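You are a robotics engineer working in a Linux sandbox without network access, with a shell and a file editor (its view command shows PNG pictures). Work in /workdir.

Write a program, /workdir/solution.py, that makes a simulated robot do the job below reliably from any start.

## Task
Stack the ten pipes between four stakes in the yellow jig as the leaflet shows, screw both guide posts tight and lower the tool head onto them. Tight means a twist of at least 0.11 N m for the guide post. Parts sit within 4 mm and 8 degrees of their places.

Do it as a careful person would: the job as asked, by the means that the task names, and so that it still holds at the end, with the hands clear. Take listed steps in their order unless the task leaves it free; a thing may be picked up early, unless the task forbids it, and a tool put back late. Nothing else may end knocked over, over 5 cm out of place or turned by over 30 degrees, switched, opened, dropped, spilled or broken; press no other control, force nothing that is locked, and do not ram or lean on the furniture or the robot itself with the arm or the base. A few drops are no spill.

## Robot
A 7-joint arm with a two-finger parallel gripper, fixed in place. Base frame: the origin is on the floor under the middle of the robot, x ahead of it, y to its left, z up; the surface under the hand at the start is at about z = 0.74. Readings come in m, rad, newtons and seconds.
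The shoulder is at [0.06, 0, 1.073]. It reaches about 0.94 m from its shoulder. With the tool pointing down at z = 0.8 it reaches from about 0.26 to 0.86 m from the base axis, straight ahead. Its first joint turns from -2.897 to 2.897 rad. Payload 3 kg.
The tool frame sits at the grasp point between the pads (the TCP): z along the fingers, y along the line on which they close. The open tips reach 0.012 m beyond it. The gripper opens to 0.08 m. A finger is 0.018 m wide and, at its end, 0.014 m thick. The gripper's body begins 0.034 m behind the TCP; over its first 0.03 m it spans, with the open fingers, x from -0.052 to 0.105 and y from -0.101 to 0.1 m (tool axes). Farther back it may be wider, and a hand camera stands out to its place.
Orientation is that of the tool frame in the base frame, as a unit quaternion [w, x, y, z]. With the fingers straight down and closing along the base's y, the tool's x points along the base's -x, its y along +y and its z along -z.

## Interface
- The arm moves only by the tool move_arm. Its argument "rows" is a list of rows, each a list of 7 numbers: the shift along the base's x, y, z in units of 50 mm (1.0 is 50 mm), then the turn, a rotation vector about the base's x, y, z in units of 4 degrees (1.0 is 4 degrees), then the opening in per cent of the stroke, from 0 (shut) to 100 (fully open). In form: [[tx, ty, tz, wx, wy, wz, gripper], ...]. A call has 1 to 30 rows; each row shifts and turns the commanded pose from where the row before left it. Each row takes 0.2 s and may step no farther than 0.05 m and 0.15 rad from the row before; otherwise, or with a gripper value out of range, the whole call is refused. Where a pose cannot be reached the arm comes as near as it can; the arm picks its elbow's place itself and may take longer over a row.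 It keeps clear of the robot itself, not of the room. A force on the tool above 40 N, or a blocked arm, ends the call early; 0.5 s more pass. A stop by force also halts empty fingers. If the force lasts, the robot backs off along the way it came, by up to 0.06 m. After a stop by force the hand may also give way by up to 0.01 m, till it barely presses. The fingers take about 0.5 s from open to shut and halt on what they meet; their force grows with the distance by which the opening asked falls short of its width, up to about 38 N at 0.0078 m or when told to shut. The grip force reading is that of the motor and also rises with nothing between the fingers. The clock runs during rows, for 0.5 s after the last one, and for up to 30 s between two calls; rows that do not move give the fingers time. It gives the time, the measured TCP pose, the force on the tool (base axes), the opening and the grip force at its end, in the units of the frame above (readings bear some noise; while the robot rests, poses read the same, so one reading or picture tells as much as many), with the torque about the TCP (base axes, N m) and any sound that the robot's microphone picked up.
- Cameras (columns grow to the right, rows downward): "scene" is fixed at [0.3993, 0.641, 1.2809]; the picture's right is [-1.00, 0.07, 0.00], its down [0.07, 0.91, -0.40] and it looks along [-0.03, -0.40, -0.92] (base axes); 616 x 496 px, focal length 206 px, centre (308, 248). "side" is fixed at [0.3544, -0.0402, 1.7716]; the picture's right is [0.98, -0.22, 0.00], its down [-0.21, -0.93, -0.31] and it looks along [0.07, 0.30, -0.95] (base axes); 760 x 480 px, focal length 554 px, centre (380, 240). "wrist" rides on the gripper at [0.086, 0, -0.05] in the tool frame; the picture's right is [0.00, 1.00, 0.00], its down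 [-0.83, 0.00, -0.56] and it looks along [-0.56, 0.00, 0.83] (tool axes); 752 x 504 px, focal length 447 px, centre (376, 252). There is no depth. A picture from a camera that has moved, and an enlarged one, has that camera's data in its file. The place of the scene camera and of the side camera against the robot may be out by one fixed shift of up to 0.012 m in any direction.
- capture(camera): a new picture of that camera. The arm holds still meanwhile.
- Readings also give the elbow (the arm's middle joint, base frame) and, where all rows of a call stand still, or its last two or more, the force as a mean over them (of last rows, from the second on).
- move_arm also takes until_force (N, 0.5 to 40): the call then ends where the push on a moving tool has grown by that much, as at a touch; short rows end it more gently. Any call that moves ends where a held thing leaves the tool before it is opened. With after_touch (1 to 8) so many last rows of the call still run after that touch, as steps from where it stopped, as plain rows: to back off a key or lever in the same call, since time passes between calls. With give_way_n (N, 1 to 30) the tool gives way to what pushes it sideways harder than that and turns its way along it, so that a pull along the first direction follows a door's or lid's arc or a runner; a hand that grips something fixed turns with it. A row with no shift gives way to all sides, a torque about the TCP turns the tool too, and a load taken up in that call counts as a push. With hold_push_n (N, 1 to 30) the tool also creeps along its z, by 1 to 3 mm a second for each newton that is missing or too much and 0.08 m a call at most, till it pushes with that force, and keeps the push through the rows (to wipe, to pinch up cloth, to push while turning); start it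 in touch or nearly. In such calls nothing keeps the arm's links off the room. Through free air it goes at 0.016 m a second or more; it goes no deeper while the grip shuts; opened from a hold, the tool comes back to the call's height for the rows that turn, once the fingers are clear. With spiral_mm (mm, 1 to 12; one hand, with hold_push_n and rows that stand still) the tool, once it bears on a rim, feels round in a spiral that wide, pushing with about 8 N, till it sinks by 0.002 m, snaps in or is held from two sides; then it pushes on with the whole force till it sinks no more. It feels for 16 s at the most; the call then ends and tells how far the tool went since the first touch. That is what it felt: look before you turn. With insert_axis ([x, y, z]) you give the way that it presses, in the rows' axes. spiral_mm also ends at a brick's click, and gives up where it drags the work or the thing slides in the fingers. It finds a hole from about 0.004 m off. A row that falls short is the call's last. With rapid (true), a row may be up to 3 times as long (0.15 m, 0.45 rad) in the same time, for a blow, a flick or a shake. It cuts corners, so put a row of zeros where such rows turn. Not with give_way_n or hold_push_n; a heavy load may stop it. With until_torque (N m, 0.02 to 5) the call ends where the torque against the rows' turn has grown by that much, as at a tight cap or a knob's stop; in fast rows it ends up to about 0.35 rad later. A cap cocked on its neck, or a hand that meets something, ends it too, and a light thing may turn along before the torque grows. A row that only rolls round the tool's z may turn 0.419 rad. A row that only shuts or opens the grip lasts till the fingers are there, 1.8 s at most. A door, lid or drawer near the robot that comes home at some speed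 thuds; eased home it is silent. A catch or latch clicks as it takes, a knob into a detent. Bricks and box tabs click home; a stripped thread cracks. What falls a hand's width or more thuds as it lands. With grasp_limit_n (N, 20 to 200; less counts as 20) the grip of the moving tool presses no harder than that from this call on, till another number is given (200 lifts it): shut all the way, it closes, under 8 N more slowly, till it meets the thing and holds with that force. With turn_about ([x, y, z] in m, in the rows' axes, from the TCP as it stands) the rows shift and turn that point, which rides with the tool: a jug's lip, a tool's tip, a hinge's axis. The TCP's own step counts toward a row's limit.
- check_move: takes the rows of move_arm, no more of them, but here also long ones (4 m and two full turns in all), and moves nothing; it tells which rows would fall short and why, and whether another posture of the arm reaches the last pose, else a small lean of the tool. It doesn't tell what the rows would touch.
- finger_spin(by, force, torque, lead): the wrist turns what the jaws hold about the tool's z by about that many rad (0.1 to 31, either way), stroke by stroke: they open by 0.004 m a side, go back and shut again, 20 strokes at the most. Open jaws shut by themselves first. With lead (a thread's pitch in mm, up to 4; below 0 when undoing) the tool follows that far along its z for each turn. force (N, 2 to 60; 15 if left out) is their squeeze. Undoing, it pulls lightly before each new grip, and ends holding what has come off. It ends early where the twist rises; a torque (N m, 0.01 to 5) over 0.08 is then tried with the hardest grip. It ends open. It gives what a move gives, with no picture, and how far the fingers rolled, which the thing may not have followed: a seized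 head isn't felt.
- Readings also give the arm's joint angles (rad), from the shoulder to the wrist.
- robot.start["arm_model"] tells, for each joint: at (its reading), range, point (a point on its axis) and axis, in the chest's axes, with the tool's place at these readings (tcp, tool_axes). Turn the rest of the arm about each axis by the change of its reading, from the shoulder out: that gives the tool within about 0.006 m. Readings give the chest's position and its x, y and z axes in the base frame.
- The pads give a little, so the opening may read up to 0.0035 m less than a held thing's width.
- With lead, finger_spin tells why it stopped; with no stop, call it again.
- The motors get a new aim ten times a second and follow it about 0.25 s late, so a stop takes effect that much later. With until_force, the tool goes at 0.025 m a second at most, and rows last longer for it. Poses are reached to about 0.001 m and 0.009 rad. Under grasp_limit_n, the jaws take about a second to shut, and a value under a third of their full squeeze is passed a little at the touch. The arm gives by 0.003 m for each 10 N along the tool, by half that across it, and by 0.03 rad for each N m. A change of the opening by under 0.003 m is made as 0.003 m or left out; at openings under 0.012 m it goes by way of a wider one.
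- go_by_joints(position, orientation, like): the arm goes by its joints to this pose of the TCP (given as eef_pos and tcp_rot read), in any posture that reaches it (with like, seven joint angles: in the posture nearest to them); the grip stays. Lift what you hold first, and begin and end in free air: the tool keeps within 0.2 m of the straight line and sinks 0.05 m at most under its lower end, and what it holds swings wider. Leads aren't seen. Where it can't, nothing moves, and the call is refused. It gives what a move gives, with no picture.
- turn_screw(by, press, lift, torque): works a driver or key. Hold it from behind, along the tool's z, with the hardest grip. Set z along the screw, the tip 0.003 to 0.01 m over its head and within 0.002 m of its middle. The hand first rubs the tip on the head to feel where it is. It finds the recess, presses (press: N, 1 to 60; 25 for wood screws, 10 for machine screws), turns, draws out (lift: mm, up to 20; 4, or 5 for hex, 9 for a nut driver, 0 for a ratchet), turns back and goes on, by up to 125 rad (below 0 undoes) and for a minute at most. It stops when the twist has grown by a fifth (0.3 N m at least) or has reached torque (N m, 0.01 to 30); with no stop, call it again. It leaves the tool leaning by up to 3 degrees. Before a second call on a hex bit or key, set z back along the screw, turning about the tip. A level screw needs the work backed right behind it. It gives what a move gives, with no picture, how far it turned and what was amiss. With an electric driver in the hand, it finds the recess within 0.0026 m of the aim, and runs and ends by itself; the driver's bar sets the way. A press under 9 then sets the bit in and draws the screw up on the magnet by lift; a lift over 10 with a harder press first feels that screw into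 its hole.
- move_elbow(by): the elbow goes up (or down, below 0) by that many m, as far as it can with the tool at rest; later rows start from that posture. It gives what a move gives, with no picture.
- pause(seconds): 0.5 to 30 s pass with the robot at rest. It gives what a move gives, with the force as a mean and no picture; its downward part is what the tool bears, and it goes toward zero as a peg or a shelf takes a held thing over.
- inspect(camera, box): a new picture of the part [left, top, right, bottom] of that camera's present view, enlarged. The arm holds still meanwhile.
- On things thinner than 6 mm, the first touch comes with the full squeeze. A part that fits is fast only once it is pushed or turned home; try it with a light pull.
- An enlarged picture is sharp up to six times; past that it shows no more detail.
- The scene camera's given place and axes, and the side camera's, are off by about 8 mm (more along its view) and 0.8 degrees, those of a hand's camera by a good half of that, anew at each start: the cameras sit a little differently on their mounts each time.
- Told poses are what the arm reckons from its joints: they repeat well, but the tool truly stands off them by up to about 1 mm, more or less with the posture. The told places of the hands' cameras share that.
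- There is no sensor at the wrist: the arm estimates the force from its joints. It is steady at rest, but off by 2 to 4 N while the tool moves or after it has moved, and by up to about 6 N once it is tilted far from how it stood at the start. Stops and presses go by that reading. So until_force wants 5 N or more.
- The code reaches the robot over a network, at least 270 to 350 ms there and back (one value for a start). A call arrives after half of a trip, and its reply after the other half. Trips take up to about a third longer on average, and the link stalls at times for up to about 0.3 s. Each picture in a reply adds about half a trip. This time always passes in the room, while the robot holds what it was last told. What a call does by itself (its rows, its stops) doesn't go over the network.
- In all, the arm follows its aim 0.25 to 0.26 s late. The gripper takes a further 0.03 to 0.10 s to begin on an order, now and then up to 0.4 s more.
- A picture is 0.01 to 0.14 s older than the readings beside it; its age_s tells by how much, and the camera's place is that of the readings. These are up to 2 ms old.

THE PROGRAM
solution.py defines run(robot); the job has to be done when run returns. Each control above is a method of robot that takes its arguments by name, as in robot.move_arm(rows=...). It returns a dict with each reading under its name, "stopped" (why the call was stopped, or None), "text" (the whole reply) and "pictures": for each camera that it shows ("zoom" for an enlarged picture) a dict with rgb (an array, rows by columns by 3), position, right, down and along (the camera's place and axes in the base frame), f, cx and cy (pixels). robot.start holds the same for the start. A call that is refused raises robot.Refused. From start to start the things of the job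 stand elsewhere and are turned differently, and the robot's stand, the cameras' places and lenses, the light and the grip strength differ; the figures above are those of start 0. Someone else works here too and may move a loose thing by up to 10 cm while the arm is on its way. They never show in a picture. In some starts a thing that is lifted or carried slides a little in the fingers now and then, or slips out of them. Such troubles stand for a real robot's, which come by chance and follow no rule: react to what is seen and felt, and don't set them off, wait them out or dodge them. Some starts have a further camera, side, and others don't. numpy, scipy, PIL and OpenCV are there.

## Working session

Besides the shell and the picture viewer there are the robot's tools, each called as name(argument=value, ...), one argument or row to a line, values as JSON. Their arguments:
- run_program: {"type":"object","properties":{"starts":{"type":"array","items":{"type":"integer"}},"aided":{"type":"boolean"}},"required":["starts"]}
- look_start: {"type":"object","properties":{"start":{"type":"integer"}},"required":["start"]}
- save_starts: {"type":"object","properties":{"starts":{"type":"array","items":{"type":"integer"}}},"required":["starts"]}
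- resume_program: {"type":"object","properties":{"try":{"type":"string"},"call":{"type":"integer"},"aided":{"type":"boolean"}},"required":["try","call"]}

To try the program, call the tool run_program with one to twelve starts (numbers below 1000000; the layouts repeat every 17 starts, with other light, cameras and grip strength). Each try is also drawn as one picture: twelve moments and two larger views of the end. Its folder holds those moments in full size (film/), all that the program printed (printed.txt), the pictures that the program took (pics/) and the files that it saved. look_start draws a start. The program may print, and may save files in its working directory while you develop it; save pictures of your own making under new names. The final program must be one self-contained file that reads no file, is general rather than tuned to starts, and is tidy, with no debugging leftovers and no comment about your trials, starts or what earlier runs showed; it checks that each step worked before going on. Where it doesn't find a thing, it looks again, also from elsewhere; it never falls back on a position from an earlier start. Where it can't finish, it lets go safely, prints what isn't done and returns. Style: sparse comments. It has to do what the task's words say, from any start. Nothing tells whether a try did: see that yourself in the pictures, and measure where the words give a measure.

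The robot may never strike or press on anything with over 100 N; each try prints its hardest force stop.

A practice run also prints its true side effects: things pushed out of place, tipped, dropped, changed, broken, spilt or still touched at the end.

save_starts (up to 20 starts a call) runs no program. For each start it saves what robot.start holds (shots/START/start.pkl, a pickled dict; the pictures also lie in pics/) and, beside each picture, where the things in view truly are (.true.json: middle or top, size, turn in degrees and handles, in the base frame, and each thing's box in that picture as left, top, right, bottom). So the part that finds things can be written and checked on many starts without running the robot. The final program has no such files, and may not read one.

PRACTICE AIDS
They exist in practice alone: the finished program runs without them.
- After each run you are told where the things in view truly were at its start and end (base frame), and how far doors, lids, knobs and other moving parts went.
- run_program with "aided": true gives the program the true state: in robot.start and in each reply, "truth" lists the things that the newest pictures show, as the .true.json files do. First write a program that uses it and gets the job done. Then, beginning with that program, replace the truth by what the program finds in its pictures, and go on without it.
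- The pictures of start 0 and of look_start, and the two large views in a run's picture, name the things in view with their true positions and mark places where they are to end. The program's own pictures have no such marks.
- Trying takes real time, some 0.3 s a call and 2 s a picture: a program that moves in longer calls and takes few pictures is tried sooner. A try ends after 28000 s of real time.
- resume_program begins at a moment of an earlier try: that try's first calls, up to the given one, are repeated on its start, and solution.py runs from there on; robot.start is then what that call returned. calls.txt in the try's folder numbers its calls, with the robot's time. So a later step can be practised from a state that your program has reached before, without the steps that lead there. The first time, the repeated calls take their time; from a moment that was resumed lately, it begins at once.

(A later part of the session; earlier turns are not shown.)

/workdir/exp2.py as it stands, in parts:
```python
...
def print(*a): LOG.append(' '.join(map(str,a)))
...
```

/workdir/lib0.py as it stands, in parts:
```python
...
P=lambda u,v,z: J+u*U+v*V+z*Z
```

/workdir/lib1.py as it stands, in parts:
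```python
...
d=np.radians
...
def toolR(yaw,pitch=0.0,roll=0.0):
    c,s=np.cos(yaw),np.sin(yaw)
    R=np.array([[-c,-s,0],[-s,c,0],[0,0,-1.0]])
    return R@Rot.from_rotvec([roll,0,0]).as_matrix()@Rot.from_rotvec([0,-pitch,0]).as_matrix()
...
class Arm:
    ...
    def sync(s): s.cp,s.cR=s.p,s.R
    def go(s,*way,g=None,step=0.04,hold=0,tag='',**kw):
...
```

run_program(
  starts=[201,202,203,204,205,206,207,208,209,210,211,212],
  aided=true,
)

```text
start 201: the program ran to its end; ended at 449 s after 226 calls; force stops 0; side effects: none; picture: runs/008_start201/film.png
truly, at the start (base frame, m): short pipe middle [0.274, 0.485, 0.771], turned 45.0 degrees; short pipe middle [0.645, 0.114, 0.771], turned 45.0 degrees; short pipe middle [0.318, 0.532, 0.771], turned 45.0 degrees; short pipe middle [0.686, 0.163, 0.771], turned 45.0 degrees; short pipe middle [0.36, 0.581, 0.771], turned 45.0 degrees; short pipe middle [0.732, 0.208, 0.771], turned 45.0 degrees; short pipe middle [0.407, 0.624, 0.771], turned 45.0 degrees; short pipe middle [0.775, 0.256, 0.771], turned 45.0 degrees; short pipe middle [0.45, 0.671, 0.771], turned 45.0 degrees; short pipe middle [0.827, 0.294, 0.771], turned 45.0 degrees; blue stake middle [0.207, 0.617, 0.783], turned -45.0 degrees; blue stake middle [0.246, 0.656, 0.783], turned -45.0 degrees; blue stake middle [0.285, 0.695, 0.783], turned -45.0 degrees; blue stake middle [0.324, 0.734, 0.783], turned -45.0 degrees; red tool head middle [0.459, 0.273, 0.783], turned -51.0 degrees; guide post middle [0.799, 0.078, 0.854], turned -45.0 degrees
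truly, at the end (base frame, m): short pipe middle [0.589, 0.351, 0.79], turned -45.0 degrees; short pipe middle [0.548, 0.393, 0.818], turned 135.0 degrees; short pipe middle [0.562, 0.379, 0.79], turned -45.0 degrees; short pipe middle [0.522, 0.421, 0.818], turned 135.0 degrees; short pipe middle [0.534, 0.406, 0.79], turned -45.0 degrees; short pipe middle [0.562, 0.379, 0.845], turned 135.0 degrees; short pipe middle [0.507, 0.434, 0.791], turned -45.0 degrees; short pipe middle [0.534, 0.406, 0.845], turned 135.0 degrees; short pipe middle [0.576, 0.366, 0.818], turned -45.0 degrees; short pipe middle [0.549, 0.393, 0.872], turned 135.0 degrees; blue stake middle [0.638, 0.366, 0.789], turned -45.0 degrees; blue stake middle [0.521, 0.483, 0.789], turned -45.0 degrees; blue stake middle [0.575, 0.302, 0.789], turned -45.0 degrees; blue stake middle [0.458, 0.419, 0.789], turned -45.0 degrees; red tool head middle [0.547, 0.391, 0.931], turned -46.0 degrees; guide post middle [0.46, 0.48, 0.862], turned -45.0 degrees
['LOST post [0.8593 0.1464 0.968 ]']

start 202: the program ran to its end; ended at 519 s after 229 calls; force stops 0; side effects: none; picture: runs/008_start202/film.png
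truly, at the start (base frame, m): short pipe middle [0.168, 0.52, 0.771], turned 45.0 degrees; short pipe middle [0.539, 0.15, 0.771], turned 45.0 degrees; short pipe middle [0.212, 0.568, 0.771], turned 45.0 degrees; short pipe middle [0.58, 0.199, 0.771], turned 45.0 degrees; short pipe middle [0.254, 0.616, 0.771], turned 45.0 degrees; short pipe middle [0.626, 0.243, 0.771], turned 45.0 degrees; short pipe middle [0.301, 0.659, 0.771], turned 45.0 degrees; short pipe middle [0.669, 0.291, 0.771], turned 45.0 degrees; short pipe middle [0.344, 0.707, 0.771], turned 45.0 degrees; short pipe middle [0.721, 0.329, 0.771], turned 45.0 degrees; blue stake middle [0.101, 0.652, 0.783], turned -45.0 degrees; blue stake middle [0.14, 0.691, 0.783], turned -45.0 degrees; blue stake middle [0.179, 0.73, 0.783], turned -45.0 degrees; blue stake middle [0.218, 0.769, 0.783], turned -45.0 degrees; red tool head middle [0.354, 0.284, 0.783], turned -48.0 degrees; guide post middle [0.693, 0.113, 0.854], turned -45.0 degrees
truly, at the end (base frame, m): short pipe middle [0.483, 0.386, 0.79], turned -45.0 degrees; short pipe middle [0.444, 0.429, 0.818], turned 135.0 degrees; short pipe middle [0.454, 0.412, 0.79], turned -45.0 degrees; short pipe middle [0.415, 0.456, 0.818], turned 135.0 degrees; short pipe middle [0.427, 0.44, 0.79], turned -45.0 degrees; short pipe middle [0.456, 0.414, 0.845], turned 135.0 degrees; short pipe middle [0.399, 0.467, 0.791], turned -45.0 degrees; short pipe middle [0.429, 0.441, 0.845], turned 135.0 degrees; short pipe middle [0.469, 0.4, 0.818], turned -45.0 degrees; short pipe middle [0.443, 0.428, 0.872], turned 135.0 degrees; blue stake middle [0.139, 0.655, 0.751], turned -136.0 degrees; blue stake middle [0.415, 0.518, 0.789], turned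 -45.0 degrees; blue stake middle [0.469, 0.337, 0.789], turned -45.0 degrees; blue stake middle [0.351, 0.454, 0.789], turned -43.0 degrees; red tool head middle [0.321, 0.266, 0.764], turned -41.0 degrees; guide post middle [0.354, 0.515, 0.862], turned -38.0 degrees
['LOST stake [0.2113 0.5866 0.9065]', 'LOST head [0.4035 0.3664 1.0191]']

start 203: the program ran to its end; ended at 534 s after 223 calls; force stops 0; side effects: none; picture: runs/008_start203/film.png
truly, at the start (base frame, m): short pipe middle [0.204, 0.485, 0.771], turned 45.0 degrees; short pipe middle [0.574, 0.114, 0.771], turned 45.0 degrees; short pipe middle [0.247, 0.532, 0.771], turned 45.0 degrees; short pipe middle [0.616, 0.163, 0.771], turned 45.0 degrees; short pipe middle [0.289, 0.581, 0.771], turned 45.0 degrees; short pipe middle [0.662, 0.208, 0.771], turned 45.0 degrees; short pipe middle [0.337, 0.624, 0.771], turned 45.0 degrees; short pipe middle [0.705, 0.256, 0.771], turned 45.0 degrees; short pipe middle [0.379, 0.671, 0.771], turned 45.0 degrees; short pipe middle [0.757, 0.294, 0.771], turned 45.0 degrees; blue stake middle [0.136, 0.617, 0.783], turned -45.0 degrees; blue stake middle [0.175, 0.656, 0.783], turned -45.0 degrees; blue stake middle [0.214, 0.695, 0.783], turned -45.0 degrees; blue stake middle [0.253, 0.734, 0.783], turned -45.0 degrees; red tool head middle [0.404, 0.312, 0.783], turned 144.0 degrees; guide post middle [0.728, 0.078, 0.854], turned -45.0 degrees
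truly, at the end (base frame, m): short pipe middle [0.519, 0.352, 0.79], turned -45.0 degrees; short pipe middle [0.477, 0.392, 0.818], turned 135.0 degrees; short pipe middle [0.491, 0.378, 0.79], turned -45.0 degrees; short pipe middle [0.45, 0.42, 0.818], turned 135.0 degrees; short pipe middle [0.464, 0.406, 0.791], turned -45.0 degrees; short pipe middle [0.49, 0.378, 0.845], turned 135.0 degrees; short pipe middle [0.437, 0.434, 0.79], turned -45.0 degrees; short pipe middle [0.463, 0.405, 0.845], turned 135.0 degrees; short pipe middle [0.506, 0.366, 0.818], turned -45.0 degrees; short pipe middle [0.478, 0.392, 0.872], turned 135.0 degrees; blue stake middle [0.568, 0.365, 0.789], turned -45.0 degrees; blue stake middle [0.451, 0.483, 0.789], turned -44.0 degrees; blue stake middle [0.504, 0.302, 0.789], turned -45.0 degrees; blue stake middle [0.387, 0.419, 0.789], turned -44.0 degrees; red tool head middle [0.477, 0.392, 0.94], turned 135.0 degrees; guide post middle [0.39, 0.48, 0.862], turned -37.0 degrees
[]

start 204: the program ran to its end; ended at 521 s after 224 calls; force stops 0; side effects: none; picture: runs/008_start204/film.png
truly, at the start (base frame, m): short pipe middle [0.204, 0.414, 0.771], turned 45.0 degrees; short pipe middle [0.574, 0.044, 0.771], turned 45.0 degrees; short pipe middle [0.247, 0.462, 0.771], turned 45.0 degrees; short pipe middle [0.616, 0.093, 0.771], turned 45.0 degrees; short pipe middle [0.289, 0.51, 0.771], turned 45.0 degrees; short pipe middle [0.662, 0.137, 0.771], turned 45.0 degrees; short pipe middle [0.337, 0.553, 0.771], turned 45.0 degrees; short pipe middle [0.705, 0.185, 0.771], turned 45.0 degrees; short pipe middle [0.379, 0.601, 0.771], turned 45.0 degrees; short pipe middle [0.757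, 0.223, 0.771], turned 45.0 degrees; blue stake middle [0.136, 0.546, 0.783], turned -45.0 degrees; blue stake middle [0.175, 0.585, 0.783], turned -45.0 degrees; blue stake middle [0.214, 0.624, 0.783], turned -45.0 degrees; blue stake middle [0.253, 0.663, 0.783], turned -45.0 degrees; red tool head middle [0.371, 0.219, 0.783], turned -44.0 degrees; guide post middle [0.728, 0.007, 0.854], turned -45.0 degrees
truly, at the end (base frame, m): short pipe middle [0.517, 0.279, 0.79], turned -45.0 degrees; short pipe middle [0.478, 0.322, 0.818], turned 135.0 degrees; short pipe middle [0.491, 0.308, 0.79], turned -45.0 degrees; short pipe middle [0.45, 0.349, 0.818], turned 135.0 degrees; short pipe middle [0.463, 0.334, 0.79], turned -45.0 degrees; short pipe middle [0.491, 0.308, 0.845], turned 135.0 degrees; short pipe middle [0.436, 0.362, 0.791], turned -45.0 degrees; short pipe middle [0.463, 0.335, 0.845], turned 135.0 degrees; short pipe middle [0.505, 0.295, 0.818], turned -45.0 degrees; short pipe middle [0.477, 0.321, 0.872], turned 135.0 degrees; blue stake middle [0.568, 0.295, 0.789], turned -45.0 degrees; blue stake middle [0.451, 0.412, 0.789], turned -45.0 degrees; blue stake middle [0.504, 0.231, 0.789], turned -45.0 degrees; blue stake middle [0.387, 0.348, 0.789], turned -45.0 degrees; red tool head middle [0.478, 0.322, 0.94], turned -45.0 degrees; guide post middle [0.39, 0.409, 0.862], turned -39.0 degrees
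[]

start 205: the program ran to its end; ended at 534 s after 228 calls; force stops 0; side effects: none; picture: runs/008_start205/film.png
truly, at the start (base frame, m): short pipe middle [0.274, 0.485, 0.771], turned 45.0 degrees; short pipe middle [0.645, 0.114, 0.771], turned 45.0 degrees; short pipe middle [0.318, 0.532, 0.771], turned 45.0 degrees; short pipe middle [0.687, 0.163, 0.771], turned 45.0 degrees; short pipe middle [0.36, 0.581, 0.771], turned 45.0 degrees; short pipe middle [0.732, 0.208, 0.771], turned 45.0 degrees; short pipe middle [0.407, 0.624, 0.771], turned 45.0 degrees; short pipe middle [0.775, 0.255, 0.771], turned 45.0 degrees; short pipe middle [0.45, 0.671, 0.771], turned 45.0 degrees; short pipe middle [0.827, 0.294, 0.771], turned 45.0 degrees; blue stake middle [0.207, 0.617, 0.783], turned -45.0 degrees; blue stake middle [0.246, 0.656, 0.783], turned -45.0 degrees; blue stake middle [0.285, 0.695, 0.783], turned -45.0 degrees; blue stake middle [0.324, 0.734, 0.783], turned -45.0 degrees; red tool head middle [0.455, 0.294, 0.783], turned -49.0 degrees; guide post middle [0.799, 0.078, 0.854], turned -45.0 degrees
truly, at the end (base frame, m): short pipe middle [0.589, 0.351, 0.79], turned -45.0 degrees; short pipe middle [0.549, 0.393, 0.818], turned 135.0 degrees; short pipe middle [0.561, 0.378, 0.79], turned -45.0 degrees; short pipe middle [0.521, 0.42, 0.818], turned 135.0 degrees; short pipe middle [0.533, 0.405, 0.79], turned -45.0 degrees; short pipe middle [0.562, 0.379, 0.845], turned 135.0 degrees; short pipe middle [0.506, 0.432, 0.79], turned -45.0 degrees; short pipe middle [0.535, 0.407, 0.845], turned 135.0 degrees; short pipe middle [0.576, 0.365, 0.818], turned -45.0 degrees; short pipe middle [0.546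, 0.39, 0.872], turned 135.0 degrees; blue stake middle [0.639, 0.366, 0.789], turned -47.0 degrees; blue stake middle [0.521, 0.483, 0.789], turned -45.0 degrees; blue stake middle [0.575, 0.302, 0.789], turned -45.0 degrees; blue stake middle [0.458, 0.419, 0.789], turned -45.0 degrees; red tool head middle [0.548, 0.393, 0.94], turned -45.0 degrees; guide post middle [0.46, 0.48, 0.862], turned -41.0 degrees
[]

start 206: the program ran to its end; ended at 458 s after 225 calls; force stops 0; side effects: none; picture: runs/008_start206/film.png
truly, at the start (base frame, m): short pipe middle [0.133, 0.485, 0.771], turned 45.0 degrees; short pipe middle [0.504, 0.114, 0.771], turned 45.0 degrees; short pipe middle [0.176, 0.532, 0.771], turned 45.0 degrees; short pipe middle [0.545, 0.163, 0.771], turned 45.0 degrees; short pipe middle [0.218, 0.581, 0.771], turned 45.0 degrees; short pipe middle [0.591, 0.208, 0.771], turned 45.0 degrees; short pipe middle [0.266, 0.624, 0.771], turned 45.0 degrees; short pipe middle [0.634, 0.256, 0.771], turned 45.0 degrees; short pipe middle [0.309, 0.671, 0.771], turned 45.0 degrees; short pipe middle [0.686, 0.294, 0.771], turned 45.0 degrees; blue stake middle [0.065, 0.617, 0.783], turned -45.0 degrees; blue stake middle [0.104, 0.656, 0.783], turned -45.0 degrees; blue stake middle [0.143, 0.695, 0.783], turned -45.0 degrees; blue stake middle [0.182, 0.734, 0.783], turned -45.0 degrees; red tool head middle [0.276, 0.296, 0.783], turned -50.0 degrees; guide post middle [0.658, 0.078, 0.854], turned -45.0 degrees
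truly, at the end (base frame, m): short pipe middle [0.448, 0.352, 0.79], turned -45.0 degrees; short pipe middle [0.407, 0.393, 0.818], turned 135.0 degrees; short pipe middle [0.421, 0.379, 0.79], turned -45.0 degrees; short pipe middle [0.38, 0.421, 0.818], turned 135.0 degrees; short pipe middle [0.395, 0.408, 0.79], turned -45.0 degrees; short pipe middle [0.421, 0.379, 0.845], turned 135.0 degrees; short pipe middle [0.365, 0.433, 0.791], turned -45.0 degrees; short pipe middle [0.393, 0.407, 0.845], turned 135.0 degrees; short pipe middle [0.435, 0.366, 0.818], turned -45.0 degrees; short pipe middle [0.407, 0.392, 0.872], turned 135.0 degrees; blue stake middle [0.497, 0.366, 0.789], turned -44.0 degrees; blue stake middle [0.38, 0.483, 0.789], turned -45.0 degrees; blue stake middle [0.434, 0.302, 0.789], turned -54.0 degrees; blue stake middle [0.316, 0.419, 0.789], turned -45.0 degrees; red tool head middle [0.407, 0.393, 0.931], turned -45.0 degrees; guide post middle [0.577, 0.274, 0.757], turned -126.0 degrees
['LOST post [0.5703 0.21   1.0574]']

start 207: the program ran to its end; ended at 464 s after 226 calls; force stops 0; side effects: none; picture: runs/008_start207/film.png
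truly, at the start (base frame, m): short pipe middle [0.274, 0.485, 0.771], turned 45.0 degrees; short pipe middle [0.645, 0.114, 0.771], turned 45.0 degrees; short pipe middle [0.318, 0.532, 0.771], turned 45.0 degrees; short pipe middle [0.687, 0.163, 0.771], turned 45.0 degrees; short pipe middle [0.36, 0.581, 0.771], turned 45.0 degrees; short pipe middle [0.732, 0.208, 0.771], turned 45.0 degrees; short pipe middle [0.407, 0.624, 0.771], turned 45.0 degrees; short pipe middle [0.775, 0.255, 0.771], turned 45.0 degrees; short pipe middle [0.45, 0.671, 0.771], turned 45.0 degrees; short pipe middle [0.827, 0.294, 0.771], turned 45.0 degrees; blue stake middle [0.207, 0.617, 0.783], turned -45.0 degrees; blue stake middle [0.246, 0.656, 0.783], turned -45.0 degrees; blue stake middle [0.285, 0.695, 0.783], turned -45.0 degrees; blue stake middle [0.324, 0.734, 0.783], turned -45.0 degrees; red tool head middle [0.447, 0.276, 0.783], turned -40.0 degrees; guide post middle [0.799, 0.078, 0.854], turned -45.0 degrees
truly, at the end (base frame, m): short pipe middle [0.589, 0.351, 0.79], turned -45.0 degrees; short pipe middle [0.55, 0.394, 0.818], turned 135.0 degrees; short pipe middle [0.561, 0.378, 0.79], turned -45.0 degrees; short pipe middle [0.522, 0.42, 0.818], turned 135.0 degrees; short pipe middle [0.534, 0.405, 0.79], turned -45.0 degrees; short pipe middle [0.562, 0.379, 0.845], turned 135.0 degrees; short pipe middle [0.507, 0.433, 0.791], turned -45.0 degrees; short pipe middle [0.535, 0.407, 0.845], turned 135.0 degrees; short pipe middle [0.576, 0.365, 0.818], turned -45.0 degrees; short pipe middle [0.55, 0.394, 0.872], turned 135.0 degrees; blue stake middle [0.638, 0.366, 0.789], turned -45.0 degrees; blue stake middle [0.521, 0.483, 0.789], turned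 -45.0 degrees; blue stake middle [0.575, 0.302, 0.789], turned -45.0 degrees; blue stake middle [0.457, 0.419, 0.789], turned -45.0 degrees; red tool head middle [0.549, 0.393, 0.931], turned -45.0 degrees; guide post middle [0.46, 0.48, 0.862], turned -42.0 degrees
['LOST post [0.8603 0.147  0.9681]']

start 208: the program ran to its end; ended at 546 s after 224 calls; force stops 0; side effects: none; picture: runs/008_start208/film.png
truly, at the start (base frame, m): short pipe middle [0.239, 0.45, 0.771], turned 45.0 degrees; short pipe middle [0.61, 0.079, 0.771], turned 45.0 degrees; short pipe middle [0.282, 0.497, 0.771], turned 45.0 degrees; short pipe middle [0.651, 0.128, 0.771], turned 45.0 degrees; short pipe middle [0.324, 0.546, 0.771], turned 45.0 degrees; short pipe middle [0.697, 0.173, 0.771], turned 45.0 degrees; short pipe middle [0.372, 0.588, 0.771], turned 45.0 degrees; short pipe middle [0.74, 0.22, 0.771], turned 45.0 degrees; short pipe middle [0.415, 0.636, 0.771], turned 45.0 degrees; short pipe middle [0.792, 0.259, 0.771], turned 45.0 degrees; blue stake middle [0.171, 0.582, 0.783], turned -45.0 degrees; blue stake middle [0.21, 0.62, 0.783], turned -45.0 degrees; blue stake middle [0.249, 0.659, 0.783], turned -45.0 degrees; blue stake middle [0.288, 0.698, 0.783], turned -45.0 degrees; red tool head middle [0.386, 0.279, 0.783], turned -45.0 degrees; guide post middle [0.764, 0.042, 0.854], turned -45.0 degrees
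truly, at the end (base frame, m): short pipe middle [0.554, 0.316, 0.79], turned -45.0 degrees; short pipe middle [0.512, 0.357, 0.818], turned 135.0 degrees; short pipe middle [0.526, 0.343, 0.79], turned -45.0 degrees; short pipe middle [0.486, 0.385, 0.818], turned 135.0 degrees; short pipe middle [0.5, 0.372, 0.79], turned -45.0 degrees; short pipe middle [0.527, 0.344, 0.845], turned 135.0 degrees; short pipe middle [0.471, 0.398, 0.791], turned -45.0 degrees; short pipe middle [0.499, 0.37, 0.845], turned 135.0 degrees; short pipe middle [0.541, 0.33, 0.818], turned -45.0 degrees; short pipe middle [0.513, 0.357, 0.872], turned 135.0 degrees; blue stake middle [0.603, 0.33, 0.789], turned -45.0 degrees; blue stake middle [0.486, 0.448, 0.789], turned -45.0 degrees; blue stake middle [0.54, 0.267, 0.789], turned -45.0 degrees; blue stake middle [0.422, 0.384, 0.789], turned -45.0 degrees; red tool head middle [0.512, 0.357, 0.94], turned -45.0 degrees; guide post middle [0.425, 0.445, 0.862], turned -39.0 degrees
[]

start 209: the program ran to its end; ended at 499 s after 227 calls; force stops 0; side effects: none; picture: runs/008_start209/film.png
truly, at the start (base frame, m): short pipe middle [0.239, 0.52, 0.771], turned 45.0 degrees; short pipe middle [0.61, 0.15, 0.771], turned 45.0 degrees; short pipe middle [0.282, 0.568, 0.771], turned 45.0 degrees; short pipe middle [0.651, 0.199, 0.771], turned 45.0 degrees; short pipe middle [0.324, 0.616, 0.771], turned 45.0 degrees; short pipe middle [0.697, 0.243, 0.771], turned 45.0 degrees; short pipe middle [0.372, 0.659, 0.771], turned 45.0 degrees; short pipe middle [0.74, 0.291, 0.771], turned 45.0 degrees; short pipe middle [0.415, 0.707, 0.771], turned 45.0 degrees; short pipe middle [0.792, 0.329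, 0.771], turned 45.0 degrees; blue stake middle [0.172, 0.652, 0.783], turned -45.0 degrees; blue stake middle [0.211, 0.691, 0.783], turned -45.0 degrees; blue stake middle [0.249, 0.73, 0.783], turned -45.0 degrees; blue stake middle [0.288, 0.769, 0.783], turned -45.0 degrees; red tool head middle [0.412, 0.288, 0.783], turned -23.0 degrees; guide post middle [0.764, 0.113, 0.854], turned -45.0 degrees
truly, at the end (base frame, m): short pipe middle [0.554, 0.386, 0.79], turned -45.0 degrees; short pipe middle [0.512, 0.427, 0.818], turned 135.0 degrees; short pipe middle [0.527, 0.414, 0.79], turned -45.0 degrees; short pipe middle [0.486, 0.456, 0.818], turned 135.0 degrees; short pipe middle [0.5, 0.443, 0.79], turned -45.0 degrees; short pipe middle [0.526, 0.413, 0.845], turned 135.0 degrees; short pipe middle [0.471, 0.468, 0.791], turned -45.0 degrees; short pipe middle [0.498, 0.44, 0.845], turned 135.0 degrees; short pipe middle [0.541, 0.401, 0.818], turned -45.0 degrees; short pipe middle [0.513, 0.427, 0.872], turned 135.0 degrees; blue stake middle [0.603, 0.401, 0.789], turned -45.0 degrees; blue stake middle [0.486, 0.518, 0.789], turned -45.0 degrees; blue stake middle [0.539, 0.337, 0.789], turned -45.0 degrees; blue stake middle [0.422, 0.455, 0.789], turned -45.0 degrees; red tool head middle [0.512, 0.427, 0.931], turned -45.0 degrees; guide post middle [0.641, 0.264, 0.756], turned -164.0 degrees
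['LOST post [0.6772 0.2449 1.0574]']

start 210: the program ran to its end; ended at 517 s after 224 calls; force stops 0; side effects: none; picture: runs/008_start210/film.png
truly, at the start (base frame, m): short pipe middle [0.204, 0.485, 0.771], turned 45.0 degrees; short pipe middle [0.574, 0.114, 0.771], turned 45.0 degrees; short pipe middle [0.247, 0.532, 0.771], turned 45.0 degrees; short pipe middle [0.616, 0.163, 0.771], turned 45.0 degrees; short pipe middle [0.289, 0.581, 0.771], turned 45.0 degrees; short pipe middle [0.662, 0.208, 0.771], turned 45.0 degrees; short pipe middle [0.337, 0.624, 0.771], turned 45.0 degrees; short pipe middle [0.705, 0.255, 0.771], turned 45.0 degrees; short pipe middle [0.379, 0.671, 0.771], turned 45.0 degrees; short pipe middle [0.757, 0.294, 0.771], turned 45.0 degrees; blue stake middle [0.136, 0.617, 0.783], turned -45.0 degrees; blue stake middle [0.175, 0.656, 0.783], turned -45.0 degrees; blue stake middle [0.214, 0.695, 0.783], turned -45.0 degrees; blue stake middle [0.253, 0.734, 0.783], turned -45.0 degrees; red tool head middle [0.395, 0.3, 0.783], turned -48.0 degrees; guide post middle [0.728, 0.078, 0.854], turned -45.0 degrees
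truly, at the end (base frame, m): short pipe middle [0.518, 0.351, 0.79], turned -45.0 degrees; short pipe middle [0.478, 0.393, 0.818], turned 135.0 degrees; short pipe middle [0.491, 0.378, 0.791], turned -45.0 degrees; short pipe middle [0.451, 0.421, 0.818], turned 135.0 degrees; short pipe middle [0.462, 0.405, 0.79], turned -45.0 degrees; short pipe middle [0.492, 0.38, 0.845], turned 135.0 degrees; short pipe middle [0.436, 0.433, 0.791], turned -45.0 degrees; short pipe middle [0.464, 0.407, 0.846], turned 135.0 degrees; short pipe middle [0.505, 0.365, 0.818], turned -45.0 degrees; short pipe middle [0.478, 0.392, 0.873], turned 135.0 degrees; blue stake middle [0.568, 0.366, 0.789], turned -45.0 degrees; blue stake middle [0.45, 0.483, 0.789], turned -45.0 degrees; blue stake middle [0.504, 0.302, 0.789], turned -45.0 degrees; blue stake middle [0.387, 0.419, 0.789], turned -45.0 degrees; red tool head middle [0.478, 0.393, 0.939], turned -45.0 degrees; guide post middle [0.39, 0.48, 0.862], turned -38.0 degrees
[]

start 211: the program ran to its end; ended at 530 s after 224 calls; force stops 0; side effects: none; picture: runs/008_start211/film.png
truly, at the start (base frame, m): short pipe middle [0.239, 0.52, 0.771], turned 45.0 degrees; short pipe middle [0.61, 0.15, 0.771], turned 45.0 degrees; short pipe middle [0.282, 0.568, 0.771], turned 45.0 degrees; short pipe middle [0.651, 0.199, 0.771], turned 45.0 degrees; short pipe middle [0.324, 0.616, 0.771], turned 45.0 degrees; short pipe middle [0.697, 0.243, 0.771], turned 45.0 degrees; short pipe middle [0.372, 0.659, 0.771], turned 45.0 degrees; short pipe middle [0.74, 0.291, 0.771], turned 45.0 degrees; short pipe middle [0.415, 0.707, 0.771], turned 45.0 degrees; short pipe middle [0.792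, 0.329, 0.771], turned 45.0 degrees; blue stake middle [0.172, 0.652, 0.783], turned -45.0 degrees; blue stake middle [0.211, 0.691, 0.783], turned -45.0 degrees; blue stake middle [0.249, 0.73, 0.783], turned -45.0 degrees; blue stake middle [0.288, 0.769, 0.783], turned -45.0 degrees; red tool head middle [0.428, 0.324, 0.783], turned -41.0 degrees; guide post middle [0.764, 0.113, 0.854], turned -45.0 degrees
truly, at the end (base frame, m): short pipe middle [0.554, 0.387, 0.79], turned -45.0 degrees; short pipe middle [0.513, 0.428, 0.818], turned 135.0 degrees; short pipe middle [0.527, 0.414, 0.79], turned -45.0 degrees; short pipe middle [0.485, 0.455, 0.818], turned 135.0 degrees; short pipe middle [0.5, 0.443, 0.79], turned -45.0 degrees; short pipe middle [0.527, 0.414, 0.845], turned 135.0 degrees; short pipe middle [0.473, 0.47, 0.79], turned -45.0 degrees; short pipe middle [0.499, 0.441, 0.845], turned 135.0 degrees; short pipe middle [0.541, 0.401, 0.818], turned -45.0 degrees; short pipe middle [0.513, 0.427, 0.873], turned 135.0 degrees; blue stake middle [0.603, 0.401, 0.789], turned -43.0 degrees; blue stake middle [0.486, 0.518, 0.789], turned -46.0 degrees; blue stake middle [0.54, 0.337, 0.789], turned -45.0 degrees; blue stake middle [0.422, 0.455, 0.789], turned -45.0 degrees; red tool head middle [0.513, 0.427, 0.94], turned -45.0 degrees; guide post middle [0.425, 0.515, 0.862], turned -40.0 degrees
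[]

start 212: the program ran to its end; ended at 527 s after 223 calls; force stops 0; side effects: none; picture: runs/008_start212/film.png
truly, at the start (base frame, m): short pipe middle [0.168, 0.52, 0.771], turned 45.0 degrees; short pipe middle [0.539, 0.15, 0.771], turned 45.0 degrees; short pipe middle [0.212, 0.568, 0.771], turned 45.0 degrees; short pipe middle [0.58, 0.199, 0.771], turned 45.0 degrees; short pipe middle [0.254, 0.616, 0.771], turned 45.0 degrees; short pipe middle [0.626, 0.243, 0.771], turned 45.0 degrees; short pipe middle [0.301, 0.659, 0.771], turned 45.0 degrees; short pipe middle [0.669, 0.291, 0.771], turned 45.0 degrees; short pipe middle [0.344, 0.707, 0.771], turned 45.0 degrees; short pipe middle [0.721, 0.33, 0.771], turned 45.0 degrees; blue stake middle [0.101, 0.652, 0.783], turned -45.0 degrees; blue stake middle [0.14, 0.691, 0.783], turned -45.0 degrees; blue stake middle [0.179, 0.73, 0.783], turned -45.0 degrees; blue stake middle [0.217, 0.769, 0.783], turned -45.0 degrees; red tool head middle [0.326, 0.331, 0.783], turned -49.0 degrees; guide post middle [0.693, 0.113, 0.854], turned -45.0 degrees
truly, at the end (base frame, m): short pipe middle [0.483, 0.387, 0.79], turned -45.0 degrees; short pipe middle [0.442, 0.427, 0.818], turned 135.0 degrees; short pipe middle [0.456, 0.414, 0.79], turned -45.0 degrees; short pipe middle [0.415, 0.456, 0.818], turned 135.0 degrees; short pipe middle [0.427, 0.441, 0.79], turned -45.0 degrees; short pipe middle [0.455, 0.413, 0.845], turned 135.0 degrees; short pipe middle [0.401, 0.469, 0.79], turned -45.0 degrees; short pipe middle [0.428, 0.441, 0.845], turned 135.0 degrees; short pipe middle [0.47, 0.401, 0.818], turned -45.0 degrees; short pipe middle [0.442, 0.428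, 0.872], turned 135.0 degrees; blue stake middle [0.532, 0.401, 0.789], turned -45.0 degrees; blue stake middle [0.415, 0.518, 0.789], turned -46.0 degrees; blue stake middle [0.469, 0.337, 0.789], turned -44.0 degrees; blue stake middle [0.352, 0.455, 0.789], turned -46.0 degrees; red tool head middle [0.442, 0.428, 0.94], turned -45.0 degrees; guide post middle [0.354, 0.515, 0.862], turned -38.0 degrees
[]
```

```bash
cd /workdir && for s in 201 207 206 209 202; do echo == $s; grep -B3 "^LOST" runs/008_start$s/log.txt | cut -c1-200; done; grep -h -A1 "^spin" runs/008_start2*/log.txt | grep -v '^--' | cut -c1-220 | head -24; python3 - <<'E'
import pickle,glob,numpy as np,cv2
ims=[]
for s in (201,207,206,209,202):
    L=pickle.load(open(f'runs/008_start{s}/log.pkl','rb'))
    r=[l for l in L if l['tag']=='lost']
    ims+= [cv2.resize(l['pic']['rgb'],None,fx=.62,fy=.62,interpolation=cv2.INTER_AREA) for l in r]
print(len(ims))
S=np.vstack([np.hstack(ims[i:i+3]) for i in range(0,len(ims),3)])
cv2.imwrite('v/a.png',S[...,::-1])
E
```

```text
== 201
 go z 0.9827 span 0.704 err [-2.9 -2.  60.7] [-0.   0.2  0.1] 407.4 F [-0.3, 0.2, -0.3] w 0.0357 0.1  ['out of reach, approached as far as the arm can: row 1 (row 1: joint 4 at its end (1 is at the sh
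grip 408.6 F [-0.3, 0.0, -0.1] w 0.0 21.9  
 go z 0.9680 span 0.544 err [ 223.6 -158.6   18.4] [-0.   0.4  0.1] 410.2 F [-1.1, -2.9, 0.5] w 0.0 21.9  ['out of reach, approached as far as the arm can: row 4 (row 4: joint 4 at its end (1 is at th
LOST post [0.8593 0.1464 0.968 ]
== 207
 go z 0.9827 span 0.704 err [-3.1 -1.8 60.7] [-0.1  0.2 -0. ] 423.2 F [-0.9, 0.9, -0.3] w 0.0356 0.0  ['out of reach, approached as far as the arm can: row 1 (row 1: joint 4 at its end (1 is at the sh
grip 424.4 F [-1.0, 0.9, -0.4] w 0.0 33.5  
 go z 0.9681 span 0.544 err [ 224.6 -158.    18.5] [-0.1  0.2 -0. ] 426.1 F [0.0, -1.1, -1.1] w 0.0 33.5  ['out of reach, approached as far as the arm can: row 4 (row 4: joint 4 at its end (1 is at th
LOST post [0.8603 0.147  0.9681]
== 206
 go z 0.9218 span 0.518 err [-0.1  0.4 -0.2] [-0.2 -0.2 -0.1] 323.0 F [0.4, 0.8, 0.8] w 0.0352 0.1  
grip 324.3 F [0.2, 0.5, 1.2] w 0.0159 28.5  
 go z 1.0574 span 0.465 err [ 251.  -270.3  107.8] [-0.3 -0.2  0.3] 326.8 F [-0.7, 1.4, -0.1] w 0.0 20.1 stopped in row 8: the held thing left the tool; the commanded pose is now the measured one ['he
LOST post [0.5703 0.21   1.0574]
== 209
 go z 0.9221 span 0.628 err [-0.2 -0.6  0.1] [ 0.  -0.1  0.2] 312.9 F [0.0, -0.1, 0.1] w 0.0352 0.0  
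grip 314.1 F [0.2, 0.2, -0.3] w 0.0158 21.3  
 go z 1.0574 span 0.550 err [ 251.9 -270.4  107.8] [-0.1 -0.1 -0.2] 316.5 F [-0.9, 1.1, -0.7] w 0.0 16.2 stopped in row 8: the held thing left the tool; the commanded pose is now the measured one ['he
LOST post [0.6772 0.2449 1.0574]
== 202
 go z 0.8070 span 0.569 err [ 0.  -0.5  0. ] [-0.2 -0.1  0.2] 51.3 F [0.2, -0.3, -0.5] w 0.0317 0.2  
grip 52.5 F [0.1, -0.6, -0.7] w 0.0114 35.0  
 go z 0.9065 span 0.532 err [-321.2  185.8   63.5] [0.1 0.1 0.3] 54.5 F [0.5, -0.6, 1.9] w 0.0 27.3 stopped in row 7: the held thing left the tool; the commanded pose is now the measured one 
LOST stake [0.2113 0.5866 0.9065]
--
 go z 0.8128 span 0.325 err [ 0.3  0.4 -0.2] [-0.3  0.   0.2] 499.2 F [-1.0, -0.5, 1.2] w 0.0796 0.0  
grip 500.9 F [0.9, -0.8, 1.3] w 0.0599 35.1  
 go z 1.0191 span 0.505 err [-38.5 -61.3  12.1] [-0.1 -0.  -0.2] 503.5 F [0.3, -0.9, 0.9] w 0.0 19.3 stopped in row 9: the held thing left the tool; the commanded pose is now the measured one ['heard:
LOST head [0.4035 0.3664 1.0191]
spin z 0.9313 375.6 F [-0.4, -0.4, 0.2] w 0.0258 0.2  
['chest axes: [[1.0, 0.0, 0.0], [0.0, 1.0, 0.0], [0.0, 0.0, 1.0]]', 'fingers rolled: 17.453', 'strokes: 7']
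spin z 0.9313 397.5 F [-1.4, -0.6, 0.6] w 0.0255 0.1 the twist at the wrist rose to the torque asked for 
['fingers rolled: 1.518', 'strokes: 3', 'stopped: the twist at the wrist rose to the torque asked for']
spin z 0.9311 395.3 F [1.8, 0.7, -1.1] w 0.0256 0.1 the twist at the wrist rose to the torque asked for 
['fingers rolled: 18.588', 'strokes: 8', 'stopped: the twist at the wrist rose to the torque asked for']
spin z 0.9316 489.0 F [-1.1, 0.6, -1.3] w 0.0256 0.1 the twist at the wrist rose to the torque asked for 
['fingers rolled: 18.5', 'strokes: 8', 'stopped: the twist at the wrist rose to the torque asked for']
spin z 0.9293 415.4 F [0.6, -0.1, 0.6] w 0.0255 0.0 the twist at the wrist rose to the torque asked for 
['fingers rolled: 18.797', 'strokes: 8', 'stopped: the twist at the wrist rose to the torque asked for']
spin z 0.9309 508.7 F [0.0, -0.3, -1.0] w 0.0258 0.1 the twist at the wrist rose to the torque asked for 
['fingers rolled: 18.797', 'strokes: 9', 'stopped: the twist at the wrist rose to the torque asked for']
spin z 0.9322 396.8 F [-1.6, -0.9, -0.7] w 0.0255 0.0 the twist at the wrist rose to the torque asked for 
['fingers rolled: 18.78', 'strokes: 8', 'stopped: the twist at the wrist rose to the torque asked for']
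spin z 0.9317 474.1 F [-1.8, -1.1, 1.5] w 0.0255 0.1  
['chest axes: [[1.0, 0.0, 0.0], [0.0, 1.0, 0.0], [0.0, 0.0, 1.0]]', 'fingers rolled: 17.279', 'strokes: 7']
spin z 0.9315 495.8 F [-0.9, -1.1, -2.3] w 0.0255 0.0 the twist at the wrist rose to the torque asked for 
['fingers rolled: 1.518', 'strokes: 3', 'stopped: the twist at the wrist rose to the torque asked for']
spin z 0.9318 389.6 F [0.5, -0.4, -0.3] w 0.0255 0.2  
['chest axes: [[1.0, 0.0, 0.0], [0.0, 1.0, 0.0], [0.0, 0.0, 1.0]]', 'fingers rolled: 17.453', 'strokes: 7']
spin z 0.9318 410.2 F [1.3, 0.4, -0.7] w 0.0255 0.1 the twist at the wrist rose to the torque asked for 
['fingers rolled: 1.134', 'strokes: 3', 'stopped: the twist at the wrist rose to the torque asked for']
spin z 0.9336 508.4 F [1.1, 0.4, -0.7] w 0.0255 0.0 the twist at the wrist rose to the torque asked for 
['fingers rolled: 18.413', 'strokes: 9', 'stopped: the twist at the wrist rose to the torque asked for']
18
```

View /workdir/v/a.png

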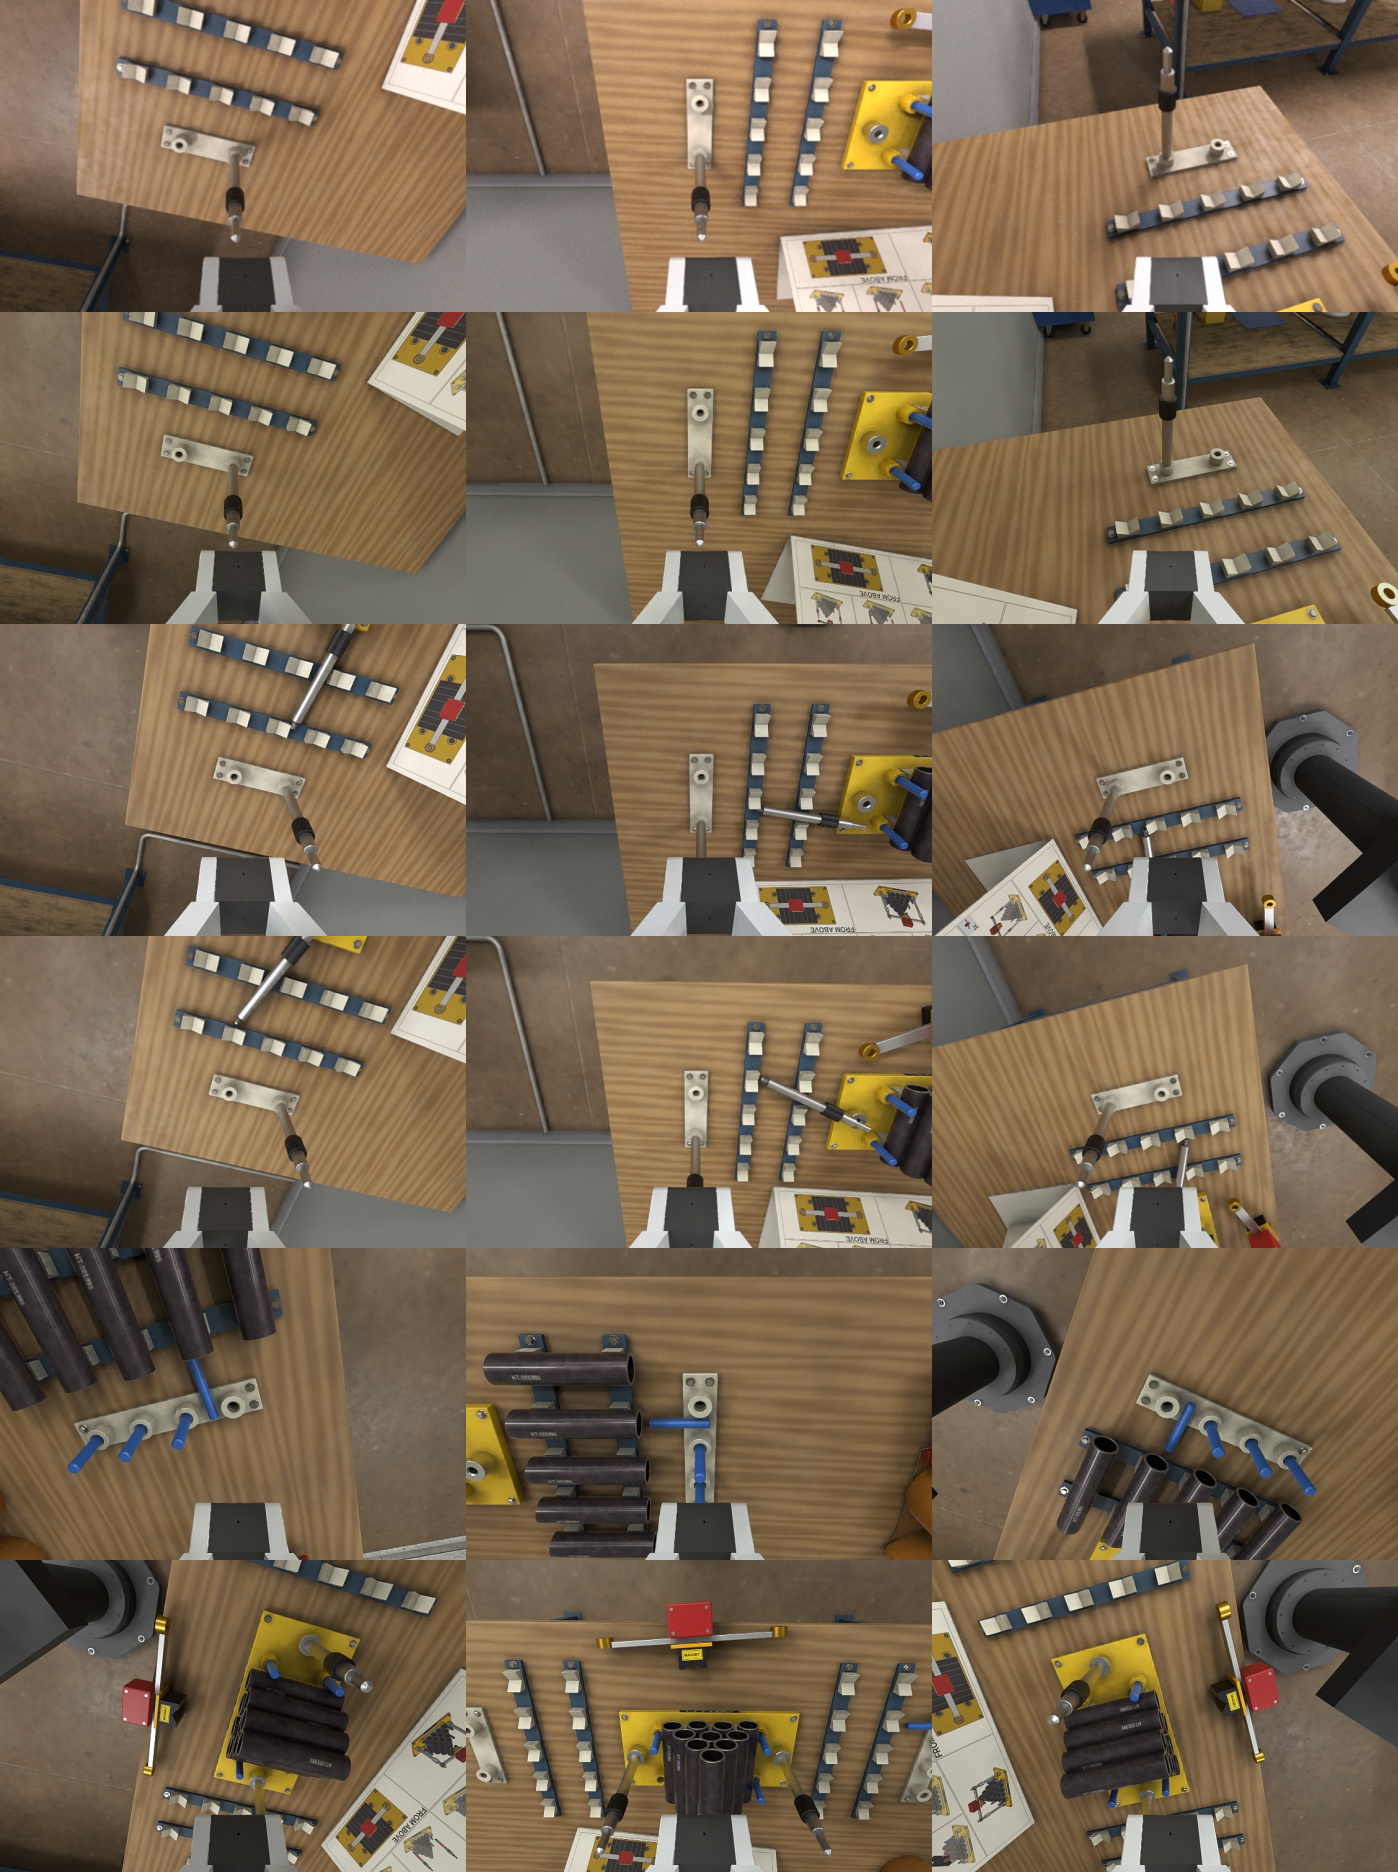

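```bash
cd /workdir && python3 - <<'E'
import pickle,numpy as np
s=pickle.load(open('shots/0/start.pkl','rb'))
print({k:(v if k not in('pictures','text') else '...') for k,v in s.items()})
for i in range(17):
    s=pickle.load(open(f'shots/{i}/start.pkl','rb')); print(i,s['eef_pos'],np.round(s['joint angles'],2),s['chest position'],s['arm_model']['joints'][1]['point'] if 'joints' in s['arm_model'] else '',list(s['pictures']))
E
```

```text
{'stopped': None, 'text': '...', 'time': 0.0, 'eef_pos': [0.293, 0.4576, 1.1009], 'tcp_rot': [0.0, 0.001, 1.0, 0.0], 'contact_force': [0.0, 0.0, 0.0], 'ft_torque': [0.0, 0.0, 0.0], 'width': 0.0801, 'gripper_force': 0.0, 'joint angles': [1.096, -0.124, 0.003, 2.133, 0.0, 1.131, 1.101], 'elbow': [0.0789, 0.038, 1.3972], 'chest position': [-0.0003, 0.0001, 1.0731], 'chest axes': [[1.0, -0.0002, 0.0], [0.0002, 1.0, 0.0], [0.0, 0.0, 1.0]], 'pictures': '...', 'arm_model': {'at': [1.09676, -0.12357, 0.00332, 2.13349, -0.00035, 1.13167, 1.10148], 'range': [[-2.86234, 2.86234], [-1.72788, 1.72788], [-2.86234, 2.86234], [0.10472, 3.03687], [-2.86234, 2.86234], [-0.57596, 3.12414], [-3.64774, 2.07694]], 'point': [[0.06, 0.0, 0.0], [0.06, 0.0, 0.0], [0.0422, -0.0346, 0.3136], [0.0794, 0.0383, 0.3238], [0.2529, 0.3793, 0.2351], [0.2529, 0.3793, 0.2351], [0.2929, 0.4577, 0.1281]], 'axis': [[0.0, 0.0, 1.0], [-0.8897, 0.4565, 0.0], [-0.0562, -0.1096, 0.9924], [-0.8912, 0.4535, -0.0004], [0.4106, 0.8066, -0.4252], [-0.8913, 0.4534, -0.0007], [0.0006, -0.0004, -1.0]], 'slides': [False, False, False, False, False, False, False], 'tcp': [0.2929, 0.4577, 0.0281], 'tool_axes': [[-1.0, 0.0012, -0.0006], [0.0012, 1.0, -0.0004], [0.0006, -0.0004, -1.0]]}}
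0 [0.293, 0.4576, 1.1009] [ 1.1  -0.12  0.    2.13  0.    1.13  1.1 ] [-0.0003, 0.0001, 1.0731]  ['scene', 'wrist', 'side']
1 [0.0712, 0.4566, 1.063] [ 1.11 -0.29  0.41  2.38  0.13  1.03  1.44] [-0.0001, 0.0, 1.0729]  ['scene', 'wrist', 'side']
2 [0.4626, 0.0487, 1.0706] [ 0.1  -0.43  0.02  2.52  0.01  1.06  0.11] [-0.0, 0.0, 1.0729]  ['scene', 'wrist', 'side']
3 [0.1367, 0.4443, 1.1241] [ 1.37 -0.33  0.03  2.28  0.01  1.19  1.39] [-0.0001, 0.0, 1.0729]  ['scene', 'wrist', 'side']
4 [0.1958, 0.4453, 1.0248] [ 1.26 -0.19  0.01  2.41  0.    0.92  1.27] [-0.0001, 0.0, 1.073]  ['scene', 'wrist', 'side']
5 [0.0448, 0.4284, 1.0956] [ 1.09 -0.43  0.47  2.4   0.21  1.14  1.44] [-0.0, 0.0001, 1.0731]  ['scene', 'wrist', 'side']
6 [0.1239, 0.4594, 1.0694] [ 1.32 -0.25  0.11  2.35  0.03  1.04  1.41] [0.0001, -0.0001, 1.0732]  ['scene', 'wrist', 'side']
7 [0.4385, 0.2086, 1.0544] [ 0.48 -0.33  0.03  2.47  0.01  1.    0.5 ] [-0.0, -0.0001, 1.0729]  ['scene', 'wrist', 'side']
8 [0.4474, 0.0926, 1.0821] [ 0.21 -0.47  0.03  2.52  0.01  1.09  0.22] [0.0001, -0.0, 1.0731]  ['scene', 'wrist', 'side']
9 [0.1065, 0.3867, 1.0642] [ 1.33 -0.48  0.12  2.57  0.06  1.05  1.4 ] [0.0001, -0.0001, 1.0732]  ['scene', 'wrist', 'side']
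10 [0.41, 0.2478, 1.041] [ 0.61 -0.32  0.01  2.5   0.    0.96  0.61] [-0.0001, 0.0, 1.0729]  ['scene', 'wrist', 'side']
11 [0.3482, 0.3147, 1.1235] [ 0.82 -0.41  0.01  2.36  0.    1.19  0.83] [0.0, -0.0, 1.073]  ['scene', 'wrist', 'side']
12 [0.0881, 0.5116, 1.0896] [ 1.24 -0.12  0.26  2.16  0.04  1.1   1.49] [0.0001, -0.0001, 1.0731]  ['scene', 'wrist', 'side']
13 [0.449, 0.0448, 1.0566] [ 0.11 -0.46  0.    2.58  0.    1.02  0.11] [0.0001, -0.0, 1.073]  ['scene', 'wrist', 'side']
14 [0.4062, -0.0476, 1.0314] [-0.12 -0.58 -0.01  2.74 -0.01  0.98 -0.13] [0.0001, -0.0, 1.073]  ['scene', 'wrist', 'side']
15 [0.0521, 0.42, 1.0752] [ 1.13 -0.43  0.43  2.46  0.2   1.08  1.43] [-0.0, -0.0001, 1.0731]  ['scene', 'wrist', 'side']
16 [0.4397, 0.278, 1.0352] [ 0.63 -0.19  0.    2.38  0.    0.95  0.63] [0.0003, 0.0001, 1.073]  ['scene', 'wrist', 'side']
```

```bash
cd /workdir && cat lib1.py > solution.py && cat >> solution.py <<'E'
def run(robot):
    a=Arm(robot)
    J=np.array([.477,.322,0]); P=lambda u,v,z: J+u*U+v*V+z*Z
    def rows(way):
        out=[];cp,cR=a.cp,a.cR
        for p,R in way:
            out.append(list((p-cp)/.05)+list(np.degrees(Rot.from_matrix(R@cR.T).as_rotvec())/4)+[100]); cp,cR=p,R
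        return out
    def q(): print('   q',np.round(a.last['joint angles'],2),a.last['elbow'],a.last['time'])
    a.go((P(0,0,1.12),toolR(d(45)))); q()
    import time
    for t in (45,60,75,90):
        r=robot.check_move(rows=rows([(P(0,0,1.1),toolR(d(45),d(t))),(P(0,0,1.0),toolR(d(45),d(t)))]))
        print(t,{k:v for k,v in r.items() if k!='pictures'})
    r=robot.check_move(rows=rows([(P(0,.5,1.1),toolR(d(45)))])); print(r['text'])
    for t in (30,45,60,75):
        a.go((P(0,0,1.05),toolR(d(45),d(t)))); q()
    print(a.last['text'])
    a.go((P(0,0,1.12),toolR(d(45)))); q()
    for t in (45,-45):
        a.go((P(0,0,1.05),toolR(d(45),0,d(t)))); q()
    a.go((P(0,0,1.2),toolR(d(45)))); q()
    R=toolR(d(45),d(80)); qq=Rot.from_matrix(R).as_quat()
    try:
        a.last=robot.go_by_joints(position=list(P(0,0,1.15)),orientation=[qq[3],*qq[:3]]); print(a.last['text']); a.sync(); q()
        a.go((P(0,0,1.0),R)); q()
        a.go((P(0,0,1.15),R)); q()
        a.go((P(0,0,1.15),toolR(d(45)))); q()
    except robot.Refused as e: print('REF',e)
E
```

```text
(no output)
```

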